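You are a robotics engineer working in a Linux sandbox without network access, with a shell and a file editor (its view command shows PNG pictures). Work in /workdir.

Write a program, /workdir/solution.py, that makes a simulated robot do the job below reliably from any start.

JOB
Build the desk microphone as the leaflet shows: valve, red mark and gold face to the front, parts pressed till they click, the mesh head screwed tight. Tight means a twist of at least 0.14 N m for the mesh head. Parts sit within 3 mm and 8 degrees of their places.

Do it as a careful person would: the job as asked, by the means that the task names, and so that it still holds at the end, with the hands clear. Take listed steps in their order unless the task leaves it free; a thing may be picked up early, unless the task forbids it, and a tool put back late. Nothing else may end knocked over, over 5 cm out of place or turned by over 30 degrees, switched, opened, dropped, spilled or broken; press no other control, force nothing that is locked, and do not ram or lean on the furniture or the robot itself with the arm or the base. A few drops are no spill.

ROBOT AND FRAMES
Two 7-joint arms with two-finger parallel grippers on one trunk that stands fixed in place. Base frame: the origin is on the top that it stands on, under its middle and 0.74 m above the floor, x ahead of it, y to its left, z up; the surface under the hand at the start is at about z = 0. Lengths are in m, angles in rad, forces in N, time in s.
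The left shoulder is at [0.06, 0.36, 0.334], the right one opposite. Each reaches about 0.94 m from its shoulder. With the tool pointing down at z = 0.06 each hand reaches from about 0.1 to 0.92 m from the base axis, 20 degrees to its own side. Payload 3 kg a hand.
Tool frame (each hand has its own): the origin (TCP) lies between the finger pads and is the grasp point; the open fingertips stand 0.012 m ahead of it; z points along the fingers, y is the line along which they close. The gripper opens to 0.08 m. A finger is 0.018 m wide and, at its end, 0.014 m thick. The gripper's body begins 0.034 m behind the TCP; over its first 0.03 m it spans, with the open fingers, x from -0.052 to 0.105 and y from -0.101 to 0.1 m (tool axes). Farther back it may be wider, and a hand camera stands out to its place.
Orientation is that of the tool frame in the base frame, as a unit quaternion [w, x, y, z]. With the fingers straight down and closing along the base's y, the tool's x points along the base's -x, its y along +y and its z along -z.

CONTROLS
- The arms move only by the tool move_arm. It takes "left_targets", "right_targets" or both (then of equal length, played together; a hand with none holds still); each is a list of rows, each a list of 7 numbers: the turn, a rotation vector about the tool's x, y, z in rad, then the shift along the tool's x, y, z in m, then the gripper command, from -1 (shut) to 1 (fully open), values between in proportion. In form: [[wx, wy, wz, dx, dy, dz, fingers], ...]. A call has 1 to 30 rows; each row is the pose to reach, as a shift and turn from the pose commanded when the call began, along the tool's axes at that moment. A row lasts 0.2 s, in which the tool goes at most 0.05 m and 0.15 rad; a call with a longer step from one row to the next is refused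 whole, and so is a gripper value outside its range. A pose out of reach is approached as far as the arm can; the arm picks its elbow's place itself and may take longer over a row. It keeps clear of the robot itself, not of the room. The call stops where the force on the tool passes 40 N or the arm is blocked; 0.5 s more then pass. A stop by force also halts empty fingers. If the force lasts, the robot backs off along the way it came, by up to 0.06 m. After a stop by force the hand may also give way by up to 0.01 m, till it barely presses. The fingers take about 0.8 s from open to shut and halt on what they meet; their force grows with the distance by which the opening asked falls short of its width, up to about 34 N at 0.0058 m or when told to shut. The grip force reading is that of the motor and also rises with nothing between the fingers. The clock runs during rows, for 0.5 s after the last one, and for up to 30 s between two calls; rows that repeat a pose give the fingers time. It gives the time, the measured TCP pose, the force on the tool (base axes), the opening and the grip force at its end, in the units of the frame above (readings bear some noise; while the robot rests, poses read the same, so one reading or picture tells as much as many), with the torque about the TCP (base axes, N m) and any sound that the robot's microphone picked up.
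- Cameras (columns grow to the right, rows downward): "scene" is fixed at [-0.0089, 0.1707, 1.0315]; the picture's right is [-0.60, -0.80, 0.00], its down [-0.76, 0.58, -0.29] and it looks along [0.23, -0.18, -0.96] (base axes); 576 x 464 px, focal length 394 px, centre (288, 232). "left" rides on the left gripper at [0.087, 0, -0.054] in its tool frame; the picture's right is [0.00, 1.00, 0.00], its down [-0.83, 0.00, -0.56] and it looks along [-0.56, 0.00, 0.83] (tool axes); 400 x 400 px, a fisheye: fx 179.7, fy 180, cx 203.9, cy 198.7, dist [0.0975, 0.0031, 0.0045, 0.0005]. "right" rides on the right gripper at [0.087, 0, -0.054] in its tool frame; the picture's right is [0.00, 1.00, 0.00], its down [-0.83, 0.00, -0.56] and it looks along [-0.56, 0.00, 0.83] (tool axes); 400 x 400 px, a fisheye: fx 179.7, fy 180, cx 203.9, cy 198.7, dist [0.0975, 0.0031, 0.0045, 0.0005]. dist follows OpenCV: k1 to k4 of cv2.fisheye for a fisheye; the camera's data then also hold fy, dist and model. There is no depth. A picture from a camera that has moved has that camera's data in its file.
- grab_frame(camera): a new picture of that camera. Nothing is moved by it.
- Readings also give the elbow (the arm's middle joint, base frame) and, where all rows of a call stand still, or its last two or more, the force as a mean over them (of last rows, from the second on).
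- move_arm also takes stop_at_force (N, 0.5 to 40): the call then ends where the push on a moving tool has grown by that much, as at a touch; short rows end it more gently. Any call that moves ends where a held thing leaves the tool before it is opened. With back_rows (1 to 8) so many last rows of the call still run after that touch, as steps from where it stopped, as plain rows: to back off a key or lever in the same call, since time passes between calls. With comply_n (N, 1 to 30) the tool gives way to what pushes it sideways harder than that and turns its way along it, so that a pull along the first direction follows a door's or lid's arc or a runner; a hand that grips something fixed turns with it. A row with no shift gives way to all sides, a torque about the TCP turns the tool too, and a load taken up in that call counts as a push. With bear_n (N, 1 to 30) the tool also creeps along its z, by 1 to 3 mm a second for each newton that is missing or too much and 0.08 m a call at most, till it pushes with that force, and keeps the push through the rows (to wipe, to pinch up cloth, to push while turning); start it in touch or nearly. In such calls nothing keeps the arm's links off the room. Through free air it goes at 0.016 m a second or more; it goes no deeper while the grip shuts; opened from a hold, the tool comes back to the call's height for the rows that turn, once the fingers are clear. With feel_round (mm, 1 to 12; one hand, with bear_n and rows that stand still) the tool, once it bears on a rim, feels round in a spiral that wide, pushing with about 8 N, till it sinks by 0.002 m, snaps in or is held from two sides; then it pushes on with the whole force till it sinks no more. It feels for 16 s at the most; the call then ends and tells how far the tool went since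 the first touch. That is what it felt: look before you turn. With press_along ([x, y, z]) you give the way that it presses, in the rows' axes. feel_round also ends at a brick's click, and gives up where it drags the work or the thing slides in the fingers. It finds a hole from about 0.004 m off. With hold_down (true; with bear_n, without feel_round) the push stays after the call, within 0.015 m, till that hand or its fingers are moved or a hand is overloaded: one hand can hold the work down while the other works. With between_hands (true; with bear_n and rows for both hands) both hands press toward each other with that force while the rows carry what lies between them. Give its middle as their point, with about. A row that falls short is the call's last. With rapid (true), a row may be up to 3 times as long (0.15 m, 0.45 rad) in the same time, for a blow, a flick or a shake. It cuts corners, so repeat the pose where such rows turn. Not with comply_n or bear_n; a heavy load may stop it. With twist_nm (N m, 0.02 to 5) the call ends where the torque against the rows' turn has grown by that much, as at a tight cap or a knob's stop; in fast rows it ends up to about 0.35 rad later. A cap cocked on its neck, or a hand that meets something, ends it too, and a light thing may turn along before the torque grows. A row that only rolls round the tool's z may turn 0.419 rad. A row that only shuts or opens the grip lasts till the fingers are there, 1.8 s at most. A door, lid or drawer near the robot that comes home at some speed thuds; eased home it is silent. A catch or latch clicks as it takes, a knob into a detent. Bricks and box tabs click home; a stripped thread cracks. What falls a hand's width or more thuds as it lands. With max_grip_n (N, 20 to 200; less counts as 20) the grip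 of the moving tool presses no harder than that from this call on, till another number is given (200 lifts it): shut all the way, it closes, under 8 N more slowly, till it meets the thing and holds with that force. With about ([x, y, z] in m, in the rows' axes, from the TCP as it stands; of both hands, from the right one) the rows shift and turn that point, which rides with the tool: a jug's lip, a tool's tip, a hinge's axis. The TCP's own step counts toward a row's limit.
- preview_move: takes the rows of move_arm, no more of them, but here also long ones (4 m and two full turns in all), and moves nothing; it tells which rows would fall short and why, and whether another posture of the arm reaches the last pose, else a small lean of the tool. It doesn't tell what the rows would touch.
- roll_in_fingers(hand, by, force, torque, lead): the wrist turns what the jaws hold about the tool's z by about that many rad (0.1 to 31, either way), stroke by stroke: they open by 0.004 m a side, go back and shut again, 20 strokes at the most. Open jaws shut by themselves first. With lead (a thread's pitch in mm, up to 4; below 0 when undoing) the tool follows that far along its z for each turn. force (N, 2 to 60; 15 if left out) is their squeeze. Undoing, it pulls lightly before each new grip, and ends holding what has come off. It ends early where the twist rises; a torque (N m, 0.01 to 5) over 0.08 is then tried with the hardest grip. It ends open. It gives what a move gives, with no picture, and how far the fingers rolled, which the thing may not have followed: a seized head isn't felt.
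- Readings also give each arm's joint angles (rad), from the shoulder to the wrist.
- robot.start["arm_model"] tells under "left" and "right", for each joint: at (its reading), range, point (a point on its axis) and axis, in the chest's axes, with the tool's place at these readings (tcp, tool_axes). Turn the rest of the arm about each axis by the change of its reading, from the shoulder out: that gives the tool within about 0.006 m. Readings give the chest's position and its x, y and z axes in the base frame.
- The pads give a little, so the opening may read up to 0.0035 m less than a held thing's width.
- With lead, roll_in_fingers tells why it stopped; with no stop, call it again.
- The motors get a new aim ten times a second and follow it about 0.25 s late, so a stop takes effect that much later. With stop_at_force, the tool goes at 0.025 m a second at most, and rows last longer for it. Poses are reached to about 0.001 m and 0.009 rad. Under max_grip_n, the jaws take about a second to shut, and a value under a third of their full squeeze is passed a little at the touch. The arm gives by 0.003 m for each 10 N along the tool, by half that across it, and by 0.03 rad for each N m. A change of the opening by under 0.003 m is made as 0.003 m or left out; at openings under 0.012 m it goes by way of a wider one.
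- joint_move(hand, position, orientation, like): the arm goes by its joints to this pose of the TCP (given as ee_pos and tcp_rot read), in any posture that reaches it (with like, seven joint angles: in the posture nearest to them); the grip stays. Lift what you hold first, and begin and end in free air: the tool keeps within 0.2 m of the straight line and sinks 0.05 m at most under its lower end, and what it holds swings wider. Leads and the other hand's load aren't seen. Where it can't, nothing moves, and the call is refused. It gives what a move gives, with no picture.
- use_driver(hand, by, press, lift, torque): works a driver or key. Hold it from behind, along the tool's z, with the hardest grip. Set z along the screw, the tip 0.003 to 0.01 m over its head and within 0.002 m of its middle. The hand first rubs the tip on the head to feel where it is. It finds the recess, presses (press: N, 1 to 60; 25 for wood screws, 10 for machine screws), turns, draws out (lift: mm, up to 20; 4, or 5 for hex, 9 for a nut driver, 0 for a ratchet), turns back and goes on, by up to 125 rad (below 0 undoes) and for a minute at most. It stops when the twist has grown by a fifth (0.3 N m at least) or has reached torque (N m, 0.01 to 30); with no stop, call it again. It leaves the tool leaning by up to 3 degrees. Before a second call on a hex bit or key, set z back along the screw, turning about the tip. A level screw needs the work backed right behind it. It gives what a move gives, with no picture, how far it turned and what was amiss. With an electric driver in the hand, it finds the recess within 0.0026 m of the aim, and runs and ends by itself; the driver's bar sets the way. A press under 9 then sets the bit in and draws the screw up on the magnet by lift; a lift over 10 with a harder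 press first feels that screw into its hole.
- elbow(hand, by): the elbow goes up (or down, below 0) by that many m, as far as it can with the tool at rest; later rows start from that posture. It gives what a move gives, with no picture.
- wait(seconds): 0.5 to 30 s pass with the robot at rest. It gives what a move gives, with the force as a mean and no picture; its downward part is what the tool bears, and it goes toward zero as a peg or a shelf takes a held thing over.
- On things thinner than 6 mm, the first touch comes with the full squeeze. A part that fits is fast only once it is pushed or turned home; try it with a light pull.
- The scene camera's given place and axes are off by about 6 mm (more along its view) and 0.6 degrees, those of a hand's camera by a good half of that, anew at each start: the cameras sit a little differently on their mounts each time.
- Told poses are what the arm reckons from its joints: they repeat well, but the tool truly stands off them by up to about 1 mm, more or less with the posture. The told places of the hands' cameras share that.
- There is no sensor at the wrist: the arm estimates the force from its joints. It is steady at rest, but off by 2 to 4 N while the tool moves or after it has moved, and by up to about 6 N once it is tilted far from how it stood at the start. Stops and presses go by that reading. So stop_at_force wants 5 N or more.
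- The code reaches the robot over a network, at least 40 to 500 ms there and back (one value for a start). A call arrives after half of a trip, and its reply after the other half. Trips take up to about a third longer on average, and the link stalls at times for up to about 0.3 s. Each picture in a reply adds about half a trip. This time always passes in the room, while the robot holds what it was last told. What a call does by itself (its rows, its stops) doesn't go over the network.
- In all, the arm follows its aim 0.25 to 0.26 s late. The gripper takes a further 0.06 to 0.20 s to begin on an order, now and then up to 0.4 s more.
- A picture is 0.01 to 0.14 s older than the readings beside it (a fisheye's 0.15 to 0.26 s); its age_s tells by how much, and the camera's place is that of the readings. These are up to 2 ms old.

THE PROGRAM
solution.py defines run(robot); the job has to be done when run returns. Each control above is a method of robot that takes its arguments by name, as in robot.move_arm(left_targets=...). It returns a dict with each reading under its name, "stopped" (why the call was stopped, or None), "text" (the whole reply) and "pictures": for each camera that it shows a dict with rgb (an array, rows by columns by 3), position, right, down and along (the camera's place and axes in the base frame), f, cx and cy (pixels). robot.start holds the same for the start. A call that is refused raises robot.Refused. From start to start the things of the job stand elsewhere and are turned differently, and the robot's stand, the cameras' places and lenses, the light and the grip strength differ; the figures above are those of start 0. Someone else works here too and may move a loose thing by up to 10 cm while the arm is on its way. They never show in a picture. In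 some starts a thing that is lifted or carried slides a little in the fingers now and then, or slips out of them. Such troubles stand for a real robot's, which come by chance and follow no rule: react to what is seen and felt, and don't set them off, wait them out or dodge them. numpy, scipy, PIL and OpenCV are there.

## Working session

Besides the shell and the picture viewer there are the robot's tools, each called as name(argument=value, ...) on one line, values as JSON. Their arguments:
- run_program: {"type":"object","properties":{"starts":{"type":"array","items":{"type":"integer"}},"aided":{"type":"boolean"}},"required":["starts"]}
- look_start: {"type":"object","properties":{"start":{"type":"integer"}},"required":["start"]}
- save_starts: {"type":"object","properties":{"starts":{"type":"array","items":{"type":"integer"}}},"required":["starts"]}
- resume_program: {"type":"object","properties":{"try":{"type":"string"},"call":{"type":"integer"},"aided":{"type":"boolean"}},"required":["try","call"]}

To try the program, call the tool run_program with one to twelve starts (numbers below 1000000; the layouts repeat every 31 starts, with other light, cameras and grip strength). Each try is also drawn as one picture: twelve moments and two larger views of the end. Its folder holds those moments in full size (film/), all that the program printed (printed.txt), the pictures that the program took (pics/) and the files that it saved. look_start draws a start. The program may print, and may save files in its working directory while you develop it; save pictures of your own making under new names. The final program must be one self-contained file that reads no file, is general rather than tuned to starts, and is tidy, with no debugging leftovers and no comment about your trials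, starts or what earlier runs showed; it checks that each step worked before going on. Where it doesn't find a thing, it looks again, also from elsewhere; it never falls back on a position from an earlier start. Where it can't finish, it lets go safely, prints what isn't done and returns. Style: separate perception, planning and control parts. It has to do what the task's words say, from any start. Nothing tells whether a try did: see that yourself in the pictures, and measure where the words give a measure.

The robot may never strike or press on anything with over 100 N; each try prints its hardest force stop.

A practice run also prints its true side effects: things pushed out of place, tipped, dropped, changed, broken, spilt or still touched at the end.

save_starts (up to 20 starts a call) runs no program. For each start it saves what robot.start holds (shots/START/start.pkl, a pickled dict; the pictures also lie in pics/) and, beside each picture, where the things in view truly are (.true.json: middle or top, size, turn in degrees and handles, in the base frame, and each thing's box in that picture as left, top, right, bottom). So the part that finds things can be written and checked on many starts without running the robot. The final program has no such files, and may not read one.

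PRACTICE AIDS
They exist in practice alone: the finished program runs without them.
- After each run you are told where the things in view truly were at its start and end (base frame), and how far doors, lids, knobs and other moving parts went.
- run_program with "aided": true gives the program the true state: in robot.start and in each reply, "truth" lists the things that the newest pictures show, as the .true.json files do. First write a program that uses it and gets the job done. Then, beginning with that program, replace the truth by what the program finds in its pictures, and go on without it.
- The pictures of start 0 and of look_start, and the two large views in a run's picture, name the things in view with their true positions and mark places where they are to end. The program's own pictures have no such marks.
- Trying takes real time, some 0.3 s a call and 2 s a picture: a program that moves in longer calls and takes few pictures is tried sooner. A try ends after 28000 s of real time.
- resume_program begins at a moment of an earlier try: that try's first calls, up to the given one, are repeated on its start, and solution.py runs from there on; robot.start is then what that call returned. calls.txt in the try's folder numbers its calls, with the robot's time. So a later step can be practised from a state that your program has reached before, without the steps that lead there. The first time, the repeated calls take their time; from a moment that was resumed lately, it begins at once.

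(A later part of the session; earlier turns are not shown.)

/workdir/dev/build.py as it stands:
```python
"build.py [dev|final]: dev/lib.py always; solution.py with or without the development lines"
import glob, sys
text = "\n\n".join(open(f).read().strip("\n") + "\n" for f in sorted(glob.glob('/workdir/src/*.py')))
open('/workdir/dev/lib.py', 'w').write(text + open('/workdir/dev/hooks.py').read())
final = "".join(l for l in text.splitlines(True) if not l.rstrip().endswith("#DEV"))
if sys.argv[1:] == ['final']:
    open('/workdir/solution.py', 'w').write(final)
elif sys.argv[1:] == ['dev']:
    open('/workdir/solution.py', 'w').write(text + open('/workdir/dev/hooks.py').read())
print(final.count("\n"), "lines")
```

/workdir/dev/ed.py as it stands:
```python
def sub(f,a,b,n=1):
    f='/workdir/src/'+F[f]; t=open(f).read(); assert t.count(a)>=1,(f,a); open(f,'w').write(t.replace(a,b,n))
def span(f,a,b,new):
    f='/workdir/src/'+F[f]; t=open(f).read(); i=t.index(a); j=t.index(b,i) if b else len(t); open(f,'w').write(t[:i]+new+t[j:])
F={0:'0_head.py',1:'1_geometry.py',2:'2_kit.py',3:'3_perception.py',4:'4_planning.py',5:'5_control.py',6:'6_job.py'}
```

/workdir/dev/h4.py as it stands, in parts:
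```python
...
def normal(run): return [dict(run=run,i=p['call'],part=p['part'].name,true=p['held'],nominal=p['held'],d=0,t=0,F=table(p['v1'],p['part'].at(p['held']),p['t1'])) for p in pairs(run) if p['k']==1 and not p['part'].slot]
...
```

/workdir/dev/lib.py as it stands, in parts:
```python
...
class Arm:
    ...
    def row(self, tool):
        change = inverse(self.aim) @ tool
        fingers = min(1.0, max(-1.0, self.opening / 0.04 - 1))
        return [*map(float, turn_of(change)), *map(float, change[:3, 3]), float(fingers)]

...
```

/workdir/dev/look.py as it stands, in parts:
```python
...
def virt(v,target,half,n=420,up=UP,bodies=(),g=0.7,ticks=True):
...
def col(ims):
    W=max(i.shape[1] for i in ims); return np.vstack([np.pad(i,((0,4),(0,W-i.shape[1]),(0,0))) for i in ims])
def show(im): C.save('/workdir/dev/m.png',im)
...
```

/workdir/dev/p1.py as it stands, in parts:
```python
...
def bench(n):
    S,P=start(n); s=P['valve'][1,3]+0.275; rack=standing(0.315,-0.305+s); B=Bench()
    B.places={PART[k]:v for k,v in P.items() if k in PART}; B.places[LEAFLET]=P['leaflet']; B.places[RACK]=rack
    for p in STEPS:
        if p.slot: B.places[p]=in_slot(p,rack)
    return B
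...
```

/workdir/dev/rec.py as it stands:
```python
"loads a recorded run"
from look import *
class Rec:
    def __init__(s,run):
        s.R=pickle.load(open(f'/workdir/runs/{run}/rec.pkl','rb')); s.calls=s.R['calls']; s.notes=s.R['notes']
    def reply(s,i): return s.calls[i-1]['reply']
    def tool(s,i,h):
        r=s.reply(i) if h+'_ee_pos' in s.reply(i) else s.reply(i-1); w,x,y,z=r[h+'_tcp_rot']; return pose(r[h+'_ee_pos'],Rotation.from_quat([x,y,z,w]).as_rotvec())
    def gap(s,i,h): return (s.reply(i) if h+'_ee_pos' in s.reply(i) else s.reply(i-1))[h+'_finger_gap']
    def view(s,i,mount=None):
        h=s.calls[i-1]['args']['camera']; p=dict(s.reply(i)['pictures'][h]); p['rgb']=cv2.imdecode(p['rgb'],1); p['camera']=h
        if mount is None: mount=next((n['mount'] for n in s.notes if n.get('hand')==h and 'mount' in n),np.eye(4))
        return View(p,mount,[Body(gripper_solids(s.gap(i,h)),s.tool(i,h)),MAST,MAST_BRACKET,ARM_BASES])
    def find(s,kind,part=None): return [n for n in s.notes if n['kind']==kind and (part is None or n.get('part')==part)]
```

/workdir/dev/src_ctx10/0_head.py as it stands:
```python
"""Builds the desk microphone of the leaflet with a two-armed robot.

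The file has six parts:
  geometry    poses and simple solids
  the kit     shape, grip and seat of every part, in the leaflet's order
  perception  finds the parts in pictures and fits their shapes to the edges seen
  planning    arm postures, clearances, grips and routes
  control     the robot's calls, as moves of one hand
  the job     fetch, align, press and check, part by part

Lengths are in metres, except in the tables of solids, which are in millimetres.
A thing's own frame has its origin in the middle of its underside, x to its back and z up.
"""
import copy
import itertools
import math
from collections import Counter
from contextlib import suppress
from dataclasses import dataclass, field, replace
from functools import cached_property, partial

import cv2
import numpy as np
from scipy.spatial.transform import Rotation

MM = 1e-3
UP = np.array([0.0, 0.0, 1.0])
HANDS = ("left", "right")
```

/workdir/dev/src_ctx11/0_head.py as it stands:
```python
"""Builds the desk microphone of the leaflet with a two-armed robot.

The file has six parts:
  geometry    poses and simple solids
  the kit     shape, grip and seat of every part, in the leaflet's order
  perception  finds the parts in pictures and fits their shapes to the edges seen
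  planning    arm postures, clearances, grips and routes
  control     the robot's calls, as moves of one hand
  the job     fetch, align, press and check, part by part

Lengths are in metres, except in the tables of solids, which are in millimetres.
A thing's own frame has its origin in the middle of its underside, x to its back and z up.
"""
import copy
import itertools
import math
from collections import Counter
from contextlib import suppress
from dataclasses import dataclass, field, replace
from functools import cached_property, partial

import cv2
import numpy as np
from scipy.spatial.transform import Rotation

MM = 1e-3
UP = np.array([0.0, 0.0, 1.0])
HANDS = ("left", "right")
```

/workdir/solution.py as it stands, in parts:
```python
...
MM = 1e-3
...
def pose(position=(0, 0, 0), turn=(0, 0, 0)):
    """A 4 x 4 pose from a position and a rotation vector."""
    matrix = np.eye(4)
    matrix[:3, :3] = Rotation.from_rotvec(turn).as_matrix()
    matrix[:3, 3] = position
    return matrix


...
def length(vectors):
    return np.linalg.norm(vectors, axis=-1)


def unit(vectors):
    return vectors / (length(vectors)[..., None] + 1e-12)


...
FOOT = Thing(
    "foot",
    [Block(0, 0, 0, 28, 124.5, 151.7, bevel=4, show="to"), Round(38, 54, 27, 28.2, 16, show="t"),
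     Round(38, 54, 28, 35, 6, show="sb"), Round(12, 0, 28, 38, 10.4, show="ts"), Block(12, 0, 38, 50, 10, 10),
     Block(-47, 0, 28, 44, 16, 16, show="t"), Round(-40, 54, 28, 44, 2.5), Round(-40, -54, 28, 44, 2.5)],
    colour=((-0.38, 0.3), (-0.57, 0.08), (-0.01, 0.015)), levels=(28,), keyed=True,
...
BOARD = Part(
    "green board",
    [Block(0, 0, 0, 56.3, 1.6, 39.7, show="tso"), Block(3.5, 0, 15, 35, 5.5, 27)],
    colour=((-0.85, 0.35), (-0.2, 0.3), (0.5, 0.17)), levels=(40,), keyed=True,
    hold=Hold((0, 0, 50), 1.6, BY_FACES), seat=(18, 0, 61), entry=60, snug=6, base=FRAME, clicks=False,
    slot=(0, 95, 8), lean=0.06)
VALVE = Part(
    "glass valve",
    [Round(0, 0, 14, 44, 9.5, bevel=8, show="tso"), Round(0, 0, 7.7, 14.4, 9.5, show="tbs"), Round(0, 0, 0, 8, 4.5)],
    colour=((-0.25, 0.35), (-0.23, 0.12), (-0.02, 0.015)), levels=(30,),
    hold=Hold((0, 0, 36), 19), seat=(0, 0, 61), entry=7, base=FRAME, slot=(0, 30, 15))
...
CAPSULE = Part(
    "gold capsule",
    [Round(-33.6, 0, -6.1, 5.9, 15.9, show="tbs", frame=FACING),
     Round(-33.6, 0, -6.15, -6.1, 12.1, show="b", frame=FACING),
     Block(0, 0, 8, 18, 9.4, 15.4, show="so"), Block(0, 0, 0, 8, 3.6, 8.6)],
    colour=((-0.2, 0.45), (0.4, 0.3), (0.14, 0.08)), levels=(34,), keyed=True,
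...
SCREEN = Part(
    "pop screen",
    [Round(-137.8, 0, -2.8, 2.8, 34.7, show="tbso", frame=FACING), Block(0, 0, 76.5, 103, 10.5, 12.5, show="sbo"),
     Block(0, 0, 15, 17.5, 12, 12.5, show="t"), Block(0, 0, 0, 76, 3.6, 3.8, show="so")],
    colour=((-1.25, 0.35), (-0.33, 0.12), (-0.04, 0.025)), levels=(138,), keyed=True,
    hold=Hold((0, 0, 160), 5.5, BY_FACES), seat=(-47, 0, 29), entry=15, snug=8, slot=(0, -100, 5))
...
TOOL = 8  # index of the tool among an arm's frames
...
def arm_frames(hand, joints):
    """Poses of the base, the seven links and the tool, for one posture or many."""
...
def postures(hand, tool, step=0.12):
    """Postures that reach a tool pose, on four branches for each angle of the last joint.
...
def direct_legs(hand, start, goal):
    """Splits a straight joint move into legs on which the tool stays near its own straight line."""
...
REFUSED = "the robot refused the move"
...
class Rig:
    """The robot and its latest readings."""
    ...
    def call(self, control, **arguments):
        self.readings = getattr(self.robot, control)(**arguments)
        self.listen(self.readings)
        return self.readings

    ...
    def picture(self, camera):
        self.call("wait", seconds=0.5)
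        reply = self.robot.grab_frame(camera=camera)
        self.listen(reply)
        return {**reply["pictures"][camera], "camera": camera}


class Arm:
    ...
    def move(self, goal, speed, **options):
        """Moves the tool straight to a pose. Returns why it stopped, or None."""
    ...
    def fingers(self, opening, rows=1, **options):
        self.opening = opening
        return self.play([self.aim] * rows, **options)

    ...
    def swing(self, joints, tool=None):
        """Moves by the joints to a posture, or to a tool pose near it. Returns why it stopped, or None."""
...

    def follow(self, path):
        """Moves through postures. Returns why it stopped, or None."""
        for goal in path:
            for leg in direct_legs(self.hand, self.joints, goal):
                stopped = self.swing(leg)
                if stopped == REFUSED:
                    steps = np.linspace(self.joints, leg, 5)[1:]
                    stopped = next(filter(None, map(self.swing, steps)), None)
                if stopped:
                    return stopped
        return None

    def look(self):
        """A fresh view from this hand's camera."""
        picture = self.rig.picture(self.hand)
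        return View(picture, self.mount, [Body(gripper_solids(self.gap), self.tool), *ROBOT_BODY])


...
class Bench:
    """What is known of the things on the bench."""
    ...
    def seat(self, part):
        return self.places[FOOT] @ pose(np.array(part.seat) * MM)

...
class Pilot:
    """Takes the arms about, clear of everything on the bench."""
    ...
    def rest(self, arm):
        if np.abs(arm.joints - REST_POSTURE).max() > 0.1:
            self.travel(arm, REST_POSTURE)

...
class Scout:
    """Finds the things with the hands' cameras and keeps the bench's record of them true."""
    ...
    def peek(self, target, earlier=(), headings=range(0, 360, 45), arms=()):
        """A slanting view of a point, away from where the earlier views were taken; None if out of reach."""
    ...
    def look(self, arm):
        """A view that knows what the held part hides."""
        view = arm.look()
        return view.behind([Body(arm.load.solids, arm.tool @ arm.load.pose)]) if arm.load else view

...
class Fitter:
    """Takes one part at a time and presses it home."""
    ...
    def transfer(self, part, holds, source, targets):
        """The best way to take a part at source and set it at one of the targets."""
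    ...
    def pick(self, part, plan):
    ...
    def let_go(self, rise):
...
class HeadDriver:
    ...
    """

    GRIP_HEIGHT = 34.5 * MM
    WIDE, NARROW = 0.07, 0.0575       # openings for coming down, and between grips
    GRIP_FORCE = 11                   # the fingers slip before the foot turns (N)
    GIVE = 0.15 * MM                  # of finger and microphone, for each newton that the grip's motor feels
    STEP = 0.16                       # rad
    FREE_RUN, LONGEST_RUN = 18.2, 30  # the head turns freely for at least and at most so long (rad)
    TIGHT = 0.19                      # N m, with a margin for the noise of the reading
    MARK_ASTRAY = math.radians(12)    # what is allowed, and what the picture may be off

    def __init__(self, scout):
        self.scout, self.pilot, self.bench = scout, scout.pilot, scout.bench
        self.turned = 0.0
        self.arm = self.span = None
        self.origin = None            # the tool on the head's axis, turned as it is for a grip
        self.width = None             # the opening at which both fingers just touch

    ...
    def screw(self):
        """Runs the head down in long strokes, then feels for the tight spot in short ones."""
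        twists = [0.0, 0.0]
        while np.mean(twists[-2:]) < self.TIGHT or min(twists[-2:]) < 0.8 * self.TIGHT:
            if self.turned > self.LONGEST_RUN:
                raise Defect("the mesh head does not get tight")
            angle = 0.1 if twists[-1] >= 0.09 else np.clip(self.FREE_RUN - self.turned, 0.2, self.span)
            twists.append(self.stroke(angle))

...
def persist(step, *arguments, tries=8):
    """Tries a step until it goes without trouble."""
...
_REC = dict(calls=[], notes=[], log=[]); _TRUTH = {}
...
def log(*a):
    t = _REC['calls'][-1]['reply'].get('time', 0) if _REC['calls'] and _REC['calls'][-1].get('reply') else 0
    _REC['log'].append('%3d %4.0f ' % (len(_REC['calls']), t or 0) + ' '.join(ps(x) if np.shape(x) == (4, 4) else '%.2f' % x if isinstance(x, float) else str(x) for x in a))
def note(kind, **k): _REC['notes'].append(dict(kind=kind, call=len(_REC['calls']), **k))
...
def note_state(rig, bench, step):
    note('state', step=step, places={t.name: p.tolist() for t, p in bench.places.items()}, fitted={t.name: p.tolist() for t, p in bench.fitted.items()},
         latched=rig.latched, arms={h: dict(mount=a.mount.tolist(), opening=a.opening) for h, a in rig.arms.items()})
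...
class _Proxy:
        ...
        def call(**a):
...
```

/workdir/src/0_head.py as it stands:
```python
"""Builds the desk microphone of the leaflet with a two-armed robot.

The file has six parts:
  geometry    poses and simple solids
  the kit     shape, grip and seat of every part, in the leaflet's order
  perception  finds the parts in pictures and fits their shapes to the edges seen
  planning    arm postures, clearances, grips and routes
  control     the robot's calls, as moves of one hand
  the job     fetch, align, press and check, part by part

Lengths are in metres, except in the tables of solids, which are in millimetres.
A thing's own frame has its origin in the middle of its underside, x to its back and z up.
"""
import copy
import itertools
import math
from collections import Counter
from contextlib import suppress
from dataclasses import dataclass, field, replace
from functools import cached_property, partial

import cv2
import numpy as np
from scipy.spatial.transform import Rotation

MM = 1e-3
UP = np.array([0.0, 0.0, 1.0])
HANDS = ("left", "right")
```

View /workdir/runs/066_start124/film.png

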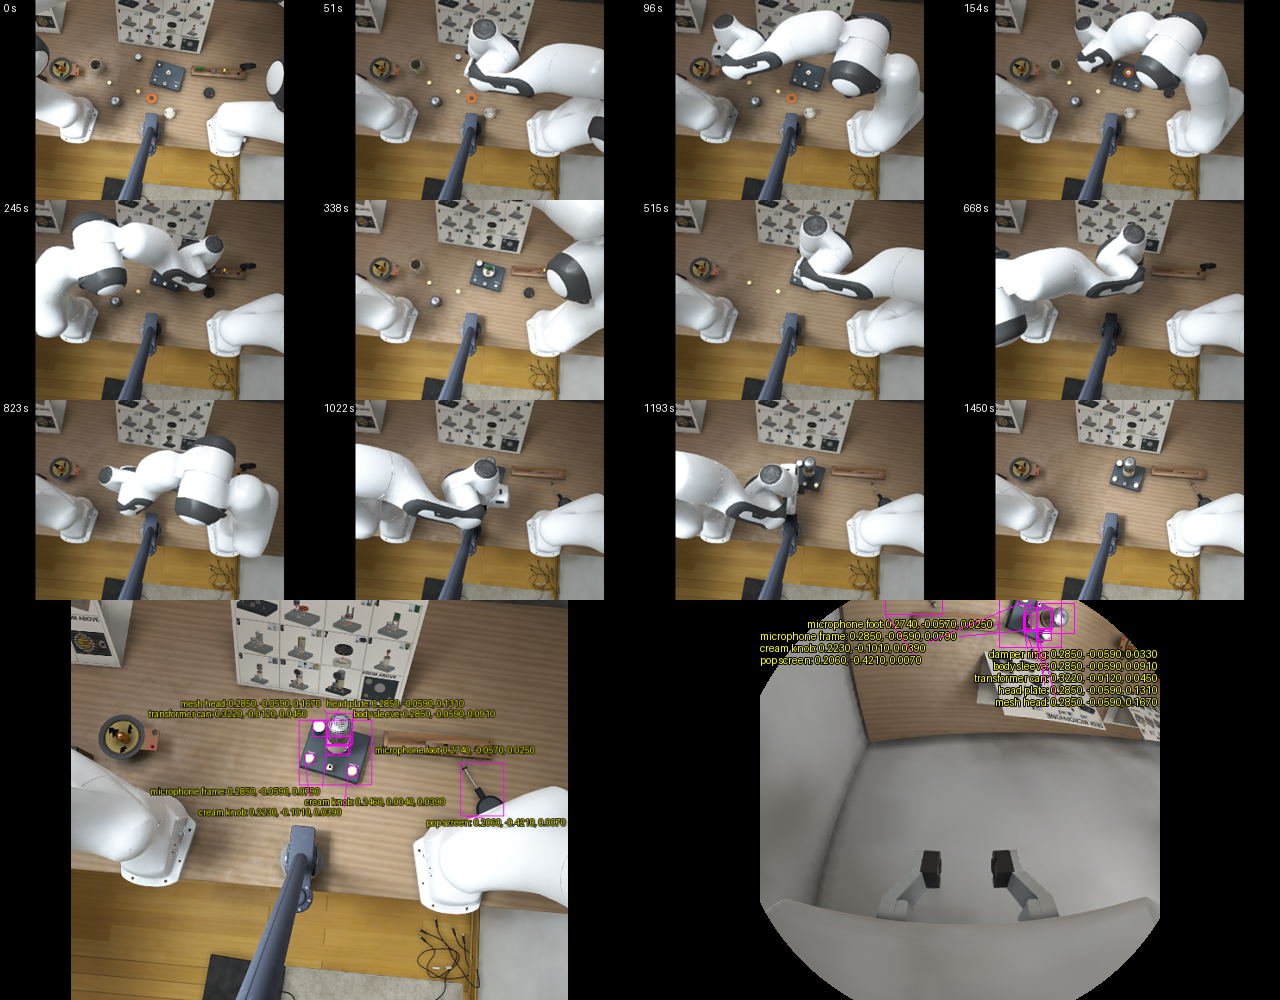

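```bash
cd /workdir/dev; PYTHONPATH=. python - <<'E'
from ed import *
sub(6,"""    TIGHT = 0.19                      # N m, with a margin for the noise of the reading
""","""    TIGHT = 0.15                      # N m; the reading is noisy, so the head has to bear that in three strokes
""")
sub(6,"""        twists = [0.0, 0.0]
        while np.mean(twists[-2:]) < self.TIGHT or min(twists[-2:]) < 0.8 * self.TIGHT:
""","""        twists = [0.0]
        while sum(twist >= self.TIGHT for twist in twists) < 3:
""")
span(5,"    def follow(self, path):","    def look(self):",'''    def edge_to(self, joints):
        """Moves to a posture near by. Close to the robot's body only straight moves are let through."""
        tool, stopped = arm_frames(self.hand, joints)[TOOL], self.swing(joints)
        if stopped == REFUSED and np.abs(joints - self.joints).max() < 0.12:
            return self.move(tool, 0.025, stop_at_force=15) and REFUSED
        return stopped

    def follow(self, path):
        """Moves through postures. Returns why it stopped, or None."""
        for goal in path:
            for leg in direct_legs(self.hand, self.joints, goal):
                stopped = self.swing(leg)
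                if stopped == REFUSED:
                    steps = np.linspace(self.joints, leg, 5)[1:]
                    stopped = next(filter(None, map(self.edge_to, steps)), None)
                if stopped:
                    return stopped
        return None

''')
E
cd ..; cat > dev/t_drop.py <<'E'

def _run(robot):
    rig = Rig(robot); pilot = Pilot(rig, Bench()); scout = Scout(pilot); fitter = Fitter(scout); bench = pilot.bench
    persist(scout.survey); note_state(rig, bench, 'dropping')
    R = np.random.default_rng(int(abs(bench.places[FOOT][0, 3]) * 1e6))
    for part in (SCREEN, CAPSULE, VALVE, BOARD):
        try:
            src = bench.places[part]
            plan = fitter.transfer(part, [part.hold], src, [bench.seat(part)]); fitter.pick(part, plan); arm = fitter.arm
        except Trouble as t:
            log('TROUBLE', t); continue
        h = R.uniform(0.017, 0.04); off = unit(R.normal(size=2)) * R.uniform(0.5, 3) * MM
        arm.move(pose((*off, h - plan.take.height)) @ arm.aim, 0.03)
        fitter.hold = replace(fitter.hold, width=fitter.hold.width - 4); fitter.let_go(0.06); arm.fingers(0.08); rig.call('wait', seconds=2); v = arm.look()
        key = part.name.split()[-1]; ts = [t for t in rig.readings.get('truth') or () if t['name'].endswith(key)]
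        if not ts:
            pilot.rest(arm); rig.picture('scene'); rig.call('wait', seconds=0.5); ts = [t for t in rig.readings.get('truth') or () if t['name'].endswith(key)]
        log('DROPPED', part.name, 'h %.0f off %.1f' % (h * 1000, length(off) * 1000), str([(t['centre'], t['yaw'], t.get('tilt')) for t in ts]))
        bench.fitted[part] = pose((0, 0, -1))
        if ts and (ts[0].get('tilt') or 0) > 8:
            views = []; first = len(_REC['calls'])
            for k in range(3):
                if v := scout.peek(np.array(ts[0]['centre']), views): views.append(v); note('lying', part=part.name, hand=v.picture['camera'], mount=v.mount, truth=ts[0])
E
python dev/build.py dev; cat dev/t_drop.py >> solution.py
```

```text
2333 lines
```

run_program(starts=[1,2,3,4,5,6,7,8], aided=true)

```text
start 1: the program ran to its end; ended at 324 s after 188 calls; force stops 0; side effects: none; picture: runs/067_start1/film.png
truly, at the start (base frame, m): microphone foot middle [0.242, -0.073, 0.025], turned -102.0 degrees; damper ring middle [0.239, 0.064, 0.005], turned -109.0 degrees; green amplifier board middle [0.32, -0.21, 0.036], turned -90.0 degrees; body sleeve middle [0.275, 0.286, 0.035], turned -70.0 degrees; transformer can middle [0.366, 0.065, 0.016], turned -113.0 degrees; microphone frame middle [0.176, -0.217, 0.041], turned -88.0 degrees; glass valve middle [0.315, -0.275, 0.038], turned -90.0 degrees; head plate middle [0.224, -0.315, 0.011], turned -97.0 degrees; gold capsule middle [0.315, -0.33, 0.037], turned -90.0 degrees; mesh head middle [0.221, 0.169, 0.032], turned -109.0 degrees; cream knob middle [0.283, 0.163, 0.009], turned -87.0 degrees; cream knob middle [0.374, 0.178, 0.009], turned -56.0 degrees; pop screen middle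 [0.315, -0.405, 0.091], turned -90.0 degrees; microphone leaflet middle [0.545, 0.114, 0.133], turned -103.0 degrees
truly, at the end (base frame, m): microphone foot middle [0.242, -0.073, 0.025], turned -102.0 degrees; damper ring middle [0.239, 0.064, 0.005], turned -109.0 degrees; green amplifier board middle [0.375, -0.216, 0.004], turned -93.0 degrees; body sleeve middle [0.275, 0.286, 0.035], turned -70.0 degrees; transformer can middle [0.366, 0.065, 0.016], turned -113.0 degrees; microphone frame middle [0.176, -0.217, 0.041], turned -88.0 degrees; glass valve middle [0.315, -0.275, 0.038], turned -79.0 degrees; head plate middle [0.224, -0.315, 0.011], turned -97.0 degrees; gold capsule middle [0.315, -0.33, 0.037], turned -90.0 degrees; mesh head middle [0.221, 0.169, 0.032], turned -109.0 degrees; cream knob middle [0.283, 0.163, 0.009], turned -87.0 degrees; cream knob middle [0.374, 0.178, 0.009], turned -56.0 degrees; pop screen middle [0.233, -0.413, 0.016], turned -90.0 degrees; microphone leaflet middle [0.545, 0.114, 0.133], turned -103.0 degrees

start 2: the program ran to its end; ended at 247 s after 164 calls; force stops 0; side effects: none; picture: runs/067_start2/film.png
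truly, at the start (base frame, m): microphone foot middle [0.232, -0.063, 0.025], turned -112.0 degrees; damper ring middle [0.224, 0.118, 0.005], turned -101.0 degrees; green amplifier board middle [0.32, -0.21, 0.036], turned -90.0 degrees; body sleeve middle [0.341, 0.292, 0.035], turned -88.0 degrees; transformer can middle [0.291, 0.108, 0.016], turned -114.0 degrees; microphone frame middle [0.178, -0.22, 0.041], turned -95.0 degrees; glass valve middle [0.315, -0.275, 0.038], turned -90.0 degrees; head plate middle [0.253, -0.341, 0.011], turned -113.0 degrees; gold capsule middle [0.315, -0.33, 0.037], turned -90.0 degrees; mesh head middle [0.143, 0.101, 0.032], turned -73.0 degrees; cream knob middle [0.338, 0.09, 0.009], turned -83.0 degrees; cream knob middle [0.176, 0.263, 0.009], turned -79.0 degrees; pop screen middle [0.315, -0.405, 0.091], turned -90.0 degrees; microphone leaflet middle [0.5, -0.018, 0.133], turned -100.0 degrees
truly, at the end (base frame, m): microphone foot middle [0.232, -0.063, 0.025], turned -112.0 degrees; damper ring middle [0.224, 0.118, 0.005], turned -101.0 degrees; green amplifier board middle [0.345, -0.207, 0.021], turned -98.0 degrees; body sleeve middle [0.341, 0.292, 0.035], turned -88.0 degrees; transformer can middle [0.291, 0.108, 0.016], turned -114.0 degrees; microphone frame middle [0.178, -0.22, 0.041], turned -95.0 degrees; glass valve middle [0.325, -0.258, 0.029], turned -21.0 degrees; head plate middle [0.253, -0.341, 0.011], turned -113.0 degrees; gold capsule middle [0.317, -0.309, 0.033], turned -93.0 degrees; mesh head middle [0.143, 0.101, 0.032], turned -73.0 degrees; cream knob middle [0.338, 0.09, 0.009], turned -83.0 degrees; cream knob middle [0.176, 0.263, 0.009], turned -79.0 degrees; pop screen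 middle [0.325, -0.395, 0.093], turned -89.0 degrees; microphone leaflet middle [0.5, -0.018, 0.133], turned -100.0 degrees

start 3: the program ran to its end; ended at 303 s after 172 calls; force stops 1, the hardest at 40 N; side effects: none; picture: runs/067_start3/film.png
truly, at the start (base frame, m): microphone foot middle [0.307, -0.051, 0.025], turned -70.0 degrees; damper ring middle [0.222, 0.109, 0.005], turned -87.0 degrees; green amplifier board middle [0.32, -0.21, 0.036], turned -90.0 degrees; body sleeve middle [0.307, 0.308, 0.035], turned -79.0 degrees; transformer can middle [0.355, 0.108, 0.016], turned -69.0 degrees; microphone frame middle [0.106, -0.142, 0.041], turned -89.0 degrees; glass valve middle [0.315, -0.275, 0.038], turned -90.0 degrees; head plate middle [0.15, -0.241, 0.011], turned -99.0 degrees; gold capsule middle [0.315, -0.33, 0.037], turned -90.0 degrees; mesh head middle [0.135, 0.064, 0.032], turned -103.0 degrees; cream knob middle [0.249, 0.172, 0.009], turned -57.0 degrees; cream knob middle [0.295, 0.227, 0.009], turned -84.0 degrees; pop screen middle [0.315, -0.405, 0.091], turned -90.0 degrees; microphone leaflet middle [0.593, -0.114, 0.133], turned -88.0 degrees
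truly, at the end (base frame, m): microphone foot middle [0.307, -0.051, 0.025], turned -70.0 degrees; damper ring middle [0.222, 0.109, 0.005], turned -87.0 degrees; green amplifier board middle [0.365, -0.191, 0.009], turned -77.0 degrees; body sleeve middle [0.307, 0.308, 0.035], turned -79.0 degrees; transformer can middle [0.355, 0.108, 0.016], turned -69.0 degrees; microphone frame middle [0.106, -0.142, 0.041], turned -89.0 degrees; glass valve middle [-0.036, -0.281, 0.01], turned 176.0 degrees; head plate middle [0.15, -0.241, 0.011], turned -99.0 degrees; gold capsule middle [0.315, -0.33, 0.037], turned -90.0 degrees; mesh head middle [0.135, 0.064, 0.032], turned -103.0 degrees; cream knob middle [0.249, 0.172, 0.009], turned -57.0 degrees; cream knob middle [0.295, 0.227, 0.009], turned -84.0 degrees; pop screen middle [0.32, -0.413, 0.091], turned -90.0 degrees; microphone leaflet middle [0.593, -0.114, 0.133], turned -88.0 degrees

start 4: the program ran to its end; ended at 242 s after 184 calls; force stops 0; side effects: none; picture: runs/067_start4/film.png
truly, at the start (base frame, m): microphone foot middle [0.28, -0.071, 0.025], turned -103.0 degrees; damper ring middle [0.261, 0.068, 0.005], turned -98.0 degrees; green amplifier board middle [0.32, -0.21, 0.036], turned -90.0 degrees; body sleeve middle [0.174, 0.259, 0.035], turned -117.0 degrees; transformer can middle [0.328, 0.06, 0.016], turned -63.0 degrees; microphone frame middle [0.124, -0.183, 0.041], turned -122.0 degrees; glass valve middle [0.315, -0.275, 0.038], turned -90.0 degrees; head plate middle [0.223, -0.243, 0.011], turned -75.0 degrees; gold capsule middle [0.315, -0.33, 0.037], turned -90.0 degrees; mesh head middle [0.125, 0.062, 0.032], turned -108.0 degrees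; cream knob middle [0.268, 0.13, 0.009], turned -97.0 degrees; cream knob middle [0.291, 0.268, 0.009], turned -68.0 degrees; pop screen middle [0.315, -0.405, 0.091], turned -90.0 degrees; microphone leaflet middle [0.511, 0.15, 0.133], turned -81.0 degrees
truly, at the end (base frame, m): microphone foot middle [0.28, -0.071, 0.025], turned -103.0 degrees; damper ring middle [0.261, 0.068, 0.005], turned -98.0 degrees; green amplifier board middle [0.321, -0.212, 0.041], turned -92.0 degrees; body sleeve middle [0.174, 0.259, 0.035], turned -117.0 degrees; transformer can middle [0.328, 0.06, 0.016], turned -63.0 degrees; microphone frame middle [0.124, -0.183, 0.041], turned -122.0 degrees; glass valve middle [0.278, -0.266, 0.009], turned -171.0 degrees; head plate middle [0.223, -0.243, 0.011], turned -75.0 degrees; gold capsule middle [0.315, -0.33, 0.037], turned -90.0 degrees; mesh head middle [0.125, 0.062, 0.032], turned -108.0 degrees; cream knob middle [0.268, 0.13, 0.009], turned -97.0 degrees; cream knob middle [0.291, 0.268, 0.009], turned -68.0 degrees; pop screen middle [0.25, -0.395, 0.017], turned -90.0 degrees; microphone leaflet middle [0.511, 0.15, 0.133], turned -81.0 degrees

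start 5: the program ran to its end; ended at 219 s after 169 calls; force stops 0; side effects: none; picture: runs/067_start5/film.png
truly, at the start (base frame, m): microphone foot middle [0.291, -0.062, 0.025], turned -109.0 degrees; damper ring middle [0.106, 0.013, 0.005], turned -72.0 degrees; green amplifier board middle [0.32, -0.21, 0.036], turned -90.0 degrees; body sleeve middle [0.299, 0.283, 0.035], turned -115.0 degrees; transformer can middle [0.318, 0.083, 0.016], turned -59.0 degrees; microphone frame middle [0.094, -0.074, 0.041], turned -71.0 degrees; glass valve middle [0.315, -0.275, 0.038], turned -90.0 degrees; head plate middle [0.197, -0.214, 0.011], turned -81.0 degrees; gold capsule middle [0.315, -0.33, 0.037], turned -90.0 degrees; mesh head middle [0.147, 0.161, 0.032], turned -91.0 degrees; cream knob middle [0.363, 0.142, 0.009], turned -113.0 degrees; cream knob middle [0.171, 0.222, 0.009], turned -114.0 degrees; pop screen middle [0.315, -0.405, 0.091], turned -90.0 degrees; microphone leaflet middle [0.543, 0.145, 0.133], turned -98.0 degrees
truly, at the end (base frame, m): microphone foot middle [0.291, -0.062, 0.025], turned -109.0 degrees; damper ring middle [0.106, 0.013, 0.005], turned -72.0 degrees; green amplifier board middle [0.32, -0.211, 0.036], turned -90.0 degrees; body sleeve middle [0.299, 0.283, 0.035], turned -115.0 degrees; transformer can middle [0.318, 0.083, 0.016], turned -59.0 degrees; microphone frame middle [0.094, -0.074, 0.041], turned -71.0 degrees; glass valve middle [0.203, -0.288, 0.01], turned -156.0 degrees; head plate middle [0.197, -0.214, 0.011], turned -81.0 degrees; gold capsule middle [0.315, -0.33, 0.037], turned -88.0 degrees; mesh head middle [0.147, 0.161, 0.032], turned -91.0 degrees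; cream knob middle [0.363, 0.142, 0.009], turned -113.0 degrees; cream knob middle [0.171, 0.222, 0.009], turned -114.0 degrees; pop screen middle [0.315, -0.413, 0.091], turned -90.0 degrees; microphone leaflet middle [0.543, 0.145, 0.133], turned -98.0 degrees

start 6: the program ran to its end; ended at 261 s after 169 calls; force stops 0; side effects: none; picture: runs/067_start6/film.png
truly, at the start (base frame, m): microphone foot middle [0.265, -0.053, 0.025], turned -96.0 degrees; damper ring middle [0.229, 0.114, 0.005], turned -84.0 degrees; green amplifier board middle [0.32, -0.21, 0.036], turned -90.0 degrees; body sleeve middle [0.344, 0.279, 0.035], turned -103.0 degrees; transformer can middle [0.396, 0.045, 0.016], turned -80.0 degrees; microphone frame middle [0.21, -0.204, 0.041], turned -54.0 degrees; glass valve middle [0.315, -0.275, 0.038], turned -90.0 degrees; head plate middle [0.199, -0.33, 0.011], turned -97.0 degrees; gold capsule middle [0.315, -0.33, 0.037], turned -90.0 degrees; mesh head middle [0.126, 0.095, 0.032], turned -59.0 degrees; cream knob middle [0.318, 0.166, 0.009], turned -114.0 degrees; cream knob middle [0.365, 0.203, 0.009], turned -99.0 degrees; pop screen middle [0.315, -0.405, 0.091], turned -90.0 degrees; microphone leaflet middle [0.567, 0.083, 0.133], turned -100.0 degrees
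truly, at the end (base frame, m): microphone foot middle [0.265, -0.053, 0.025], turned -96.0 degrees; damper ring middle [0.229, 0.114, 0.005], turned -84.0 degrees; green amplifier board middle [0.364, -0.211, 0.008], turned -86.0 degrees; body sleeve middle [0.344, 0.279, 0.035], turned -103.0 degrees; transformer can middle [0.396, 0.045, 0.016], turned -80.0 degrees; microphone frame middle [0.21, -0.204, 0.041], turned -54.0 degrees; glass valve middle [0.316, -0.275, 0.038], turned -90.0 degrees; head plate middle [0.199, -0.33, 0.011], turned -97.0 degrees; gold capsule middle [0.315, -0.33, 0.037], turned -91.0 degrees; mesh head middle [0.126, 0.095, 0.032], turned -59.0 degrees; cream knob middle [0.318, 0.166, 0.009], turned -114.0 degrees; cream knob middle [0.365, 0.203, 0.009], turned -99.0 degrees; pop screen middle [0.315, -0.413, 0.091], turned -90.0 degrees; microphone leaflet middle [0.567, 0.083, 0.133], turned -100.0 degrees

start 7: the program ran to its end; ended at 286 s after 187 calls; force stops 0; side effects: none; picture: runs/067_start7/film.png
truly, at the start (base frame, m): microphone foot middle [0.276, -0.063, 0.025], turned -93.0 degrees; damper ring middle [0.239, 0.115, 0.005], turned -123.0 degrees; green amplifier board middle [0.32, -0.21, 0.036], turned -90.0 degrees; body sleeve middle [0.135, 0.189, 0.035], turned -70.0 degrees; transformer can middle [0.414, 0.014, 0.016], turned -112.0 degrees; microphone frame middle [0.104, -0.08, 0.041], turned -111.0 degrees; glass valve middle [0.315, -0.275, 0.038], turned -90.0 degrees; head plate middle [0.23, -0.19, 0.011], turned -78.0 degrees; gold capsule middle [0.315, -0.33, 0.037], turned -90.0 degrees; mesh head middle [0.346, 0.086, 0.032], turned -61.0 degrees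; cream knob middle [0.265, 0.194, 0.009], turned -79.0 degrees; cream knob middle [0.407, 0.151, 0.009], turned -81.0 degrees; pop screen middle [0.315, -0.405, 0.091], turned -90.0 degrees; microphone leaflet middle [0.576, -0.055, 0.133], turned -83.0 degrees
truly, at the end (base frame, m): microphone foot middle [0.276, -0.063, 0.025], turned -93.0 degrees; damper ring middle [0.239, 0.115, 0.005], turned -123.0 degrees; green amplifier board middle [0.319, -0.215, 0.04], turned -91.0 degrees; body sleeve middle [0.135, 0.189, 0.035], turned -70.0 degrees; transformer can middle [0.414, 0.014, 0.016], turned -112.0 degrees; microphone frame middle [0.104, -0.08, 0.041], turned -111.0 degrees; glass valve middle [0.315, -0.275, 0.038], turned -91.0 degrees; head plate middle [0.23, -0.19, 0.011], turned -78.0 degrees; gold capsule middle [0.312, -0.331, 0.045], turned -90.0 degrees; mesh head middle [0.346, 0.086, 0.032], turned -61.0 degrees; cream knob middle [0.265, 0.194, 0.009], turned -79.0 degrees; cream knob middle [0.407, 0.151, 0.009], turned -81.0 degrees; pop screen middle [0.315, -0.413, 0.091], turned -90.0 degrees; microphone leaflet middle [0.576, -0.055, 0.133], turned -83.0 degrees

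start 8: the program ran to its end; ended at 241 s after 173 calls; force stops 0; side effects: none; picture: runs/067_start8/film.png
truly, at the start (base frame, m): microphone foot middle [0.306, -0.024, 0.025], turned -96.0 degrees; damper ring middle [0.15, 0.031, 0.005], turned -88.0 degrees; green amplifier board middle [0.32, -0.16, 0.036], turned -90.0 degrees; body sleeve middle [0.346, 0.339, 0.035], turned -76.0 degrees; transformer can middle [0.319, 0.102, 0.016], turned -63.0 degrees; microphone frame middle [0.098, -0.083, 0.041], turned -83.0 degrees; glass valve middle [0.315, -0.225, 0.038], turned -90.0 degrees; head plate middle [0.126, -0.239, 0.011], turned -126.0 degrees; gold capsule middle [0.315, -0.28, 0.037], turned -90.0 degrees; mesh head middle [0.205, 0.225, 0.032], turned -109.0 degrees; cream knob middle [0.327, 0.215, 0.009], turned -73.0 degrees; cream knob middle [0.402, 0.279, 0.009], turned -90.0 degrees; pop screen middle [0.315, -0.355, 0.091], turned -90.0 degrees; microphone leaflet middle [0.563, 0.171, 0.133], turned -100.0 degrees
truly, at the end (base frame, m): microphone foot middle [0.306, -0.024, 0.025], turned -96.0 degrees; damper ring middle [0.15, 0.031, 0.005], turned -88.0 degrees; green amplifier board middle [0.316, -0.169, 0.042], turned -87.0 degrees; body sleeve middle [0.346, 0.339, 0.035], turned -76.0 degrees; transformer can middle [0.319, 0.102, 0.016], turned -63.0 degrees; microphone frame middle [0.098, -0.083, 0.041], turned -83.0 degrees; glass valve middle [0.312, -0.211, 0.029], turned 180.0 degrees; head plate middle [0.126, -0.239, 0.011], turned -126.0 degrees; gold capsule middle [0.314, -0.261, 0.033], turned -90.0 degrees; mesh head middle [0.205, 0.225, 0.032], turned -109.0 degrees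; cream knob middle [0.327, 0.215, 0.009], turned -73.0 degrees; cream knob middle [0.402, 0.279, 0.009], turned -90.0 degrees; pop screen middle [0.315, -0.355, 0.091], turned -88.0 degrees; microphone leaflet middle [0.563, 0.171, 0.133], turned -100.0 degrees
```

```bash
cd /workdir; for d in runs/067*; do echo == $d; dev/L $(basename $d) 190 | grep -E "DROPPED|TROUBLE|heard|Error|STOP"; done; cat dev/look.py
```

```text
== runs/067_start1
 84 0 DROPPED pop screen h 39 off 1.4 [([0.233, -0.413, 0.016], -90.0, 99)]
 98 0 TROUBLE the right arm did not get through: the robot refused the move
132 0 DROPPED gold capsule h 32 off 1.3 [([0.315, -0.33, 0.037], -90.0, 0)]
154 0 DROPPED glass valve h 30 off 1.2 [([0.315, -0.275, 0.038], -79.0, 0)]
179 0 DROPPED green board h 27 off 2.2 [([0.375, -0.216, 0.004], -93.0, 90)]
== runs/067_start2
 87 0 DROPPED pop screen h 27 off 1.5 [([0.315, -0.405, 0.091], -90.0, 0)]
112 0 DROPPED gold capsule h 28 off 2.4 [([0.316, -0.308, 0.033], -93.0, 70)]
127 200 ~ move_arm STOP 6 (left hand): 
129 202 TROUBLE the fingers did not get down to the glass valve
155 0 DROPPED green board h 37 off 3.0 [([0.345, -0.207, 0.021], -98.0, 120)]
== runs/067_start3
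 88 0 DROPPED pop screen h 28 off 2.7 [([0.315, -0.405, 0.091], -91.0, 0)]
 93 167 TROUBLE the left arm did not get through: the force on the tool passed its limit at 40 N (the readings are from after the stop)
115 0 DROPPED glass valve h 37 off 1.9 [([-0.036, -0.281, 0.01], 176.0, 90)]
163 0 DROPPED green board h 39 off 1.4 [([0.365, -0.191, 0.009], -77.0, 109)]
== runs/067_start4
 84 0 DROPPED pop screen h 20 off 2.8 [([0.25, -0.395, 0.017], -90.0, 99)]
118 0 DROPPED gold capsule h 20 off 0.9 [([0.315, -0.331, 0.037], -90.0, 0)]
141 0 DROPPED glass valve h 37 off 2.7 [([0.278, -0.266, 0.009], -171.0, 90)]
175 0 DROPPED green board h 17 off 3.0 [([0.321, -0.212, 0.041], -92.0, 22)]
== runs/067_start5
 87 0 DROPPED pop screen h 17 off 1.7 [([0.315, -0.405, 0.091], -90.0, 0)]
112 0 DROPPED gold capsule h 29 off 1.3 [([0.315, -0.33, 0.037], -89.0, 0)]
135 0 DROPPED glass valve h 25 off 2.3 [([0.203, -0.288, 0.01], -156.0, 90)]
169 0 DROPPED green board h 23 off 2.8 [([0.32, -0.211, 0.036], -90.0, 6)]
== runs/067_start6
 87 0 DROPPED pop screen h 36 off 0.9 [([0.315, -0.405, 0.091], -91.0, 0)]
113 0 DROPPED gold capsule h 28 off 0.7 [([0.315, -0.33, 0.037], -91.0, 0)]
135 0 DROPPED glass valve h 17 off 2.9 [([0.316, -0.275, 0.038], -90.0, 0)]
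160 0 DROPPED green board h 20 off 1.7 [([0.364, -0.211, 0.008], -86.0, 111)]
== runs/067_start7
105 0 DROPPED pop screen h 40 off 1.9 [([0.315, -0.405, 0.091], -90.0, 0)]
131 0 DROPPED gold capsule h 33 off 2.4 [([0.312, -0.331, 0.045], -90.0, 0)]
153 0 DROPPED glass valve h 18 off 2.6 [([0.315, -0.275, 0.038], -91.0, 0)]
178 0 DROPPED green board h 32 off 0.6 [([0.319, -0.215, 0.04], -91.0, 13)]
== runs/067_start8
100 0 DROPPED pop screen h 34 off 1.3 [([0.315, -0.355, 0.091], -88.0, 0)]
125 0 DROPPED gold capsule h 23 off 3.0 [([0.314, -0.261, 0.033], -90.0, 70)]
138 0 TROUBLE the glass valve is not in the rack
164 0 DROPPED green board h 20 off 2.0 [([0.316, -0.169, 0.042], -87.0, 46)]
from exp import *
import cam as C
def virt(v,target,half,n=420,up=UP,bodies=(),g=0.7,ticks=True):
    "perspective view from the camera toward target; plane through target, scale in mm"
    target=np.array(target,float); d=unit(target-v.eye); L=length(target-v.eye); r=unit(np.cross(d,up)); dn=np.cross(d,r); s=2*half/n
    j,i=np.meshgrid(np.arange(n)-(n-1)/2,np.arange(n)-(n-1)/2)
    im=sample(v.rgb,v.project(target+j[...,None]*r*s+i[...,None]*dn*s),cv2.INTER_CUBIC); im=np.clip(np.maximum(im,0)**g*265,0,255).astype(np.uint8)
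    for b in bodies:
        P=carried(b.pose,v.outline(b,2.5)[0]) if isinstance(b,Body) else np.atleast_2d(b)
        q=P-v.eye; q=q*(L/(q@d))[:,None]; uv=np.stack([q@r,q@dn],1)/s+(n-1)/2
        for p in uv: cv2.circle(im,tuple((p*16).astype(int)),16,(255,0,0),-1,cv2.LINE_AA,4)
    return im
def ortho(v,o,ex,ey,w,h,k=8,g=0.7):
    "picture warped on a plane; o origin (m), ex, ey unit axes, w=(lo,hi), h=(lo,hi) in mm; ey up"
    X,Y=np.meshgrid(np.arange(w[0]*k,w[1]*k)/k,np.arange(h[1]*k,h[0]*k,-1)/k)
    im=sample(v.rgb,v.project(np.array(o)+X[...,None]*np.array(ex)*MM+Y[...,None]*np.array(ey)*MM),cv2.INTER_CUBIC); im=np.clip(np.maximum(im,0)**g*265,0,255).astype(np.uint8)
    for x in range(-(-w[0]//5)*5,w[1],5):
        u=int((x-w[0])*k); cv2.line(im,(u,0),(u,8),(255,0,0),1); cv2.putText(im,str(x),(u-8,20),0,0.36,(255,0,0),1)
        for y in range(-(-h[0]//5)*5,h[1],5): cv2.circle(im,(u,int((h[1]-y)*k)),1,(255,0,0),-1)
    for y in range(-(-h[0]//5)*5,h[1],5):
        u=int((h[1]-y)*k); cv2.line(im,(0,u),(8,u),(255,0,0),1); cv2.putText(im,str(y),(10,u+4),0,0.36,(255,0,0),1)
    return im
def side(v,T,w,h,k=8,g=0.7):
    "vertical plane through the axis of pose T, facing the camera"
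    ex=unit(np.cross(T[:3,3]-v.eye,T[:3,2])); return ortho(v,T[:3,3],ex,T[:3,2],w,h,k,g)
def row(ims):
    H=max(i.shape[0] for i in ims); return np.hstack([np.pad(i,((0,H-i.shape[0]),(0,4),(0,0))) for i in ims])
def col(ims):
    W=max(i.shape[1] for i in ims); return np.vstack([np.pad(i,((0,4),(0,W-i.shape[1]),(0,0))) for i in ims])
def show(im): C.save('/workdir/dev/m.png',im)
def run_views(run,cal,T):
    S=pickle.load(open(f'/workdir/runs/{run}/shots.pkl','rb')); M={}
    for h,idx in cal.items(): M[h]=calibrate(S,idx,T).mount
    return S,[views_of(S,[i],M.get(s['hand'],np.eye(4)))[0] for i,s in enumerate(S)],M
```

```bash
cd /workdir/dev; cat > ly.py <<'E'
from rec import *
import glob
ims=[]
for d in sorted(glob.glob('/workdir/runs/067*')):
    r=Rec(d.split('/')[-1]); seen=set()
    for n in r.find('lying'):
        if n['part'] in seen: continue
        seen.add(n['part']); v=r.view(n['call'],n['mount'])
        im=virt(v,n['truth']['centre'],0.11 if 'screen' in n['part'] else 0.06,n=250); cv2.putText(im,'%s %s'%(d[-1],n['truth'].get('tilt')),(5,15),0,0.5,(255,0,0),1); ims.append(im)
show(col([row(ims[i:i+5]) for i in range(0,len(ims),5)]))
E
python ly.py
```

```text
(no output)
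```

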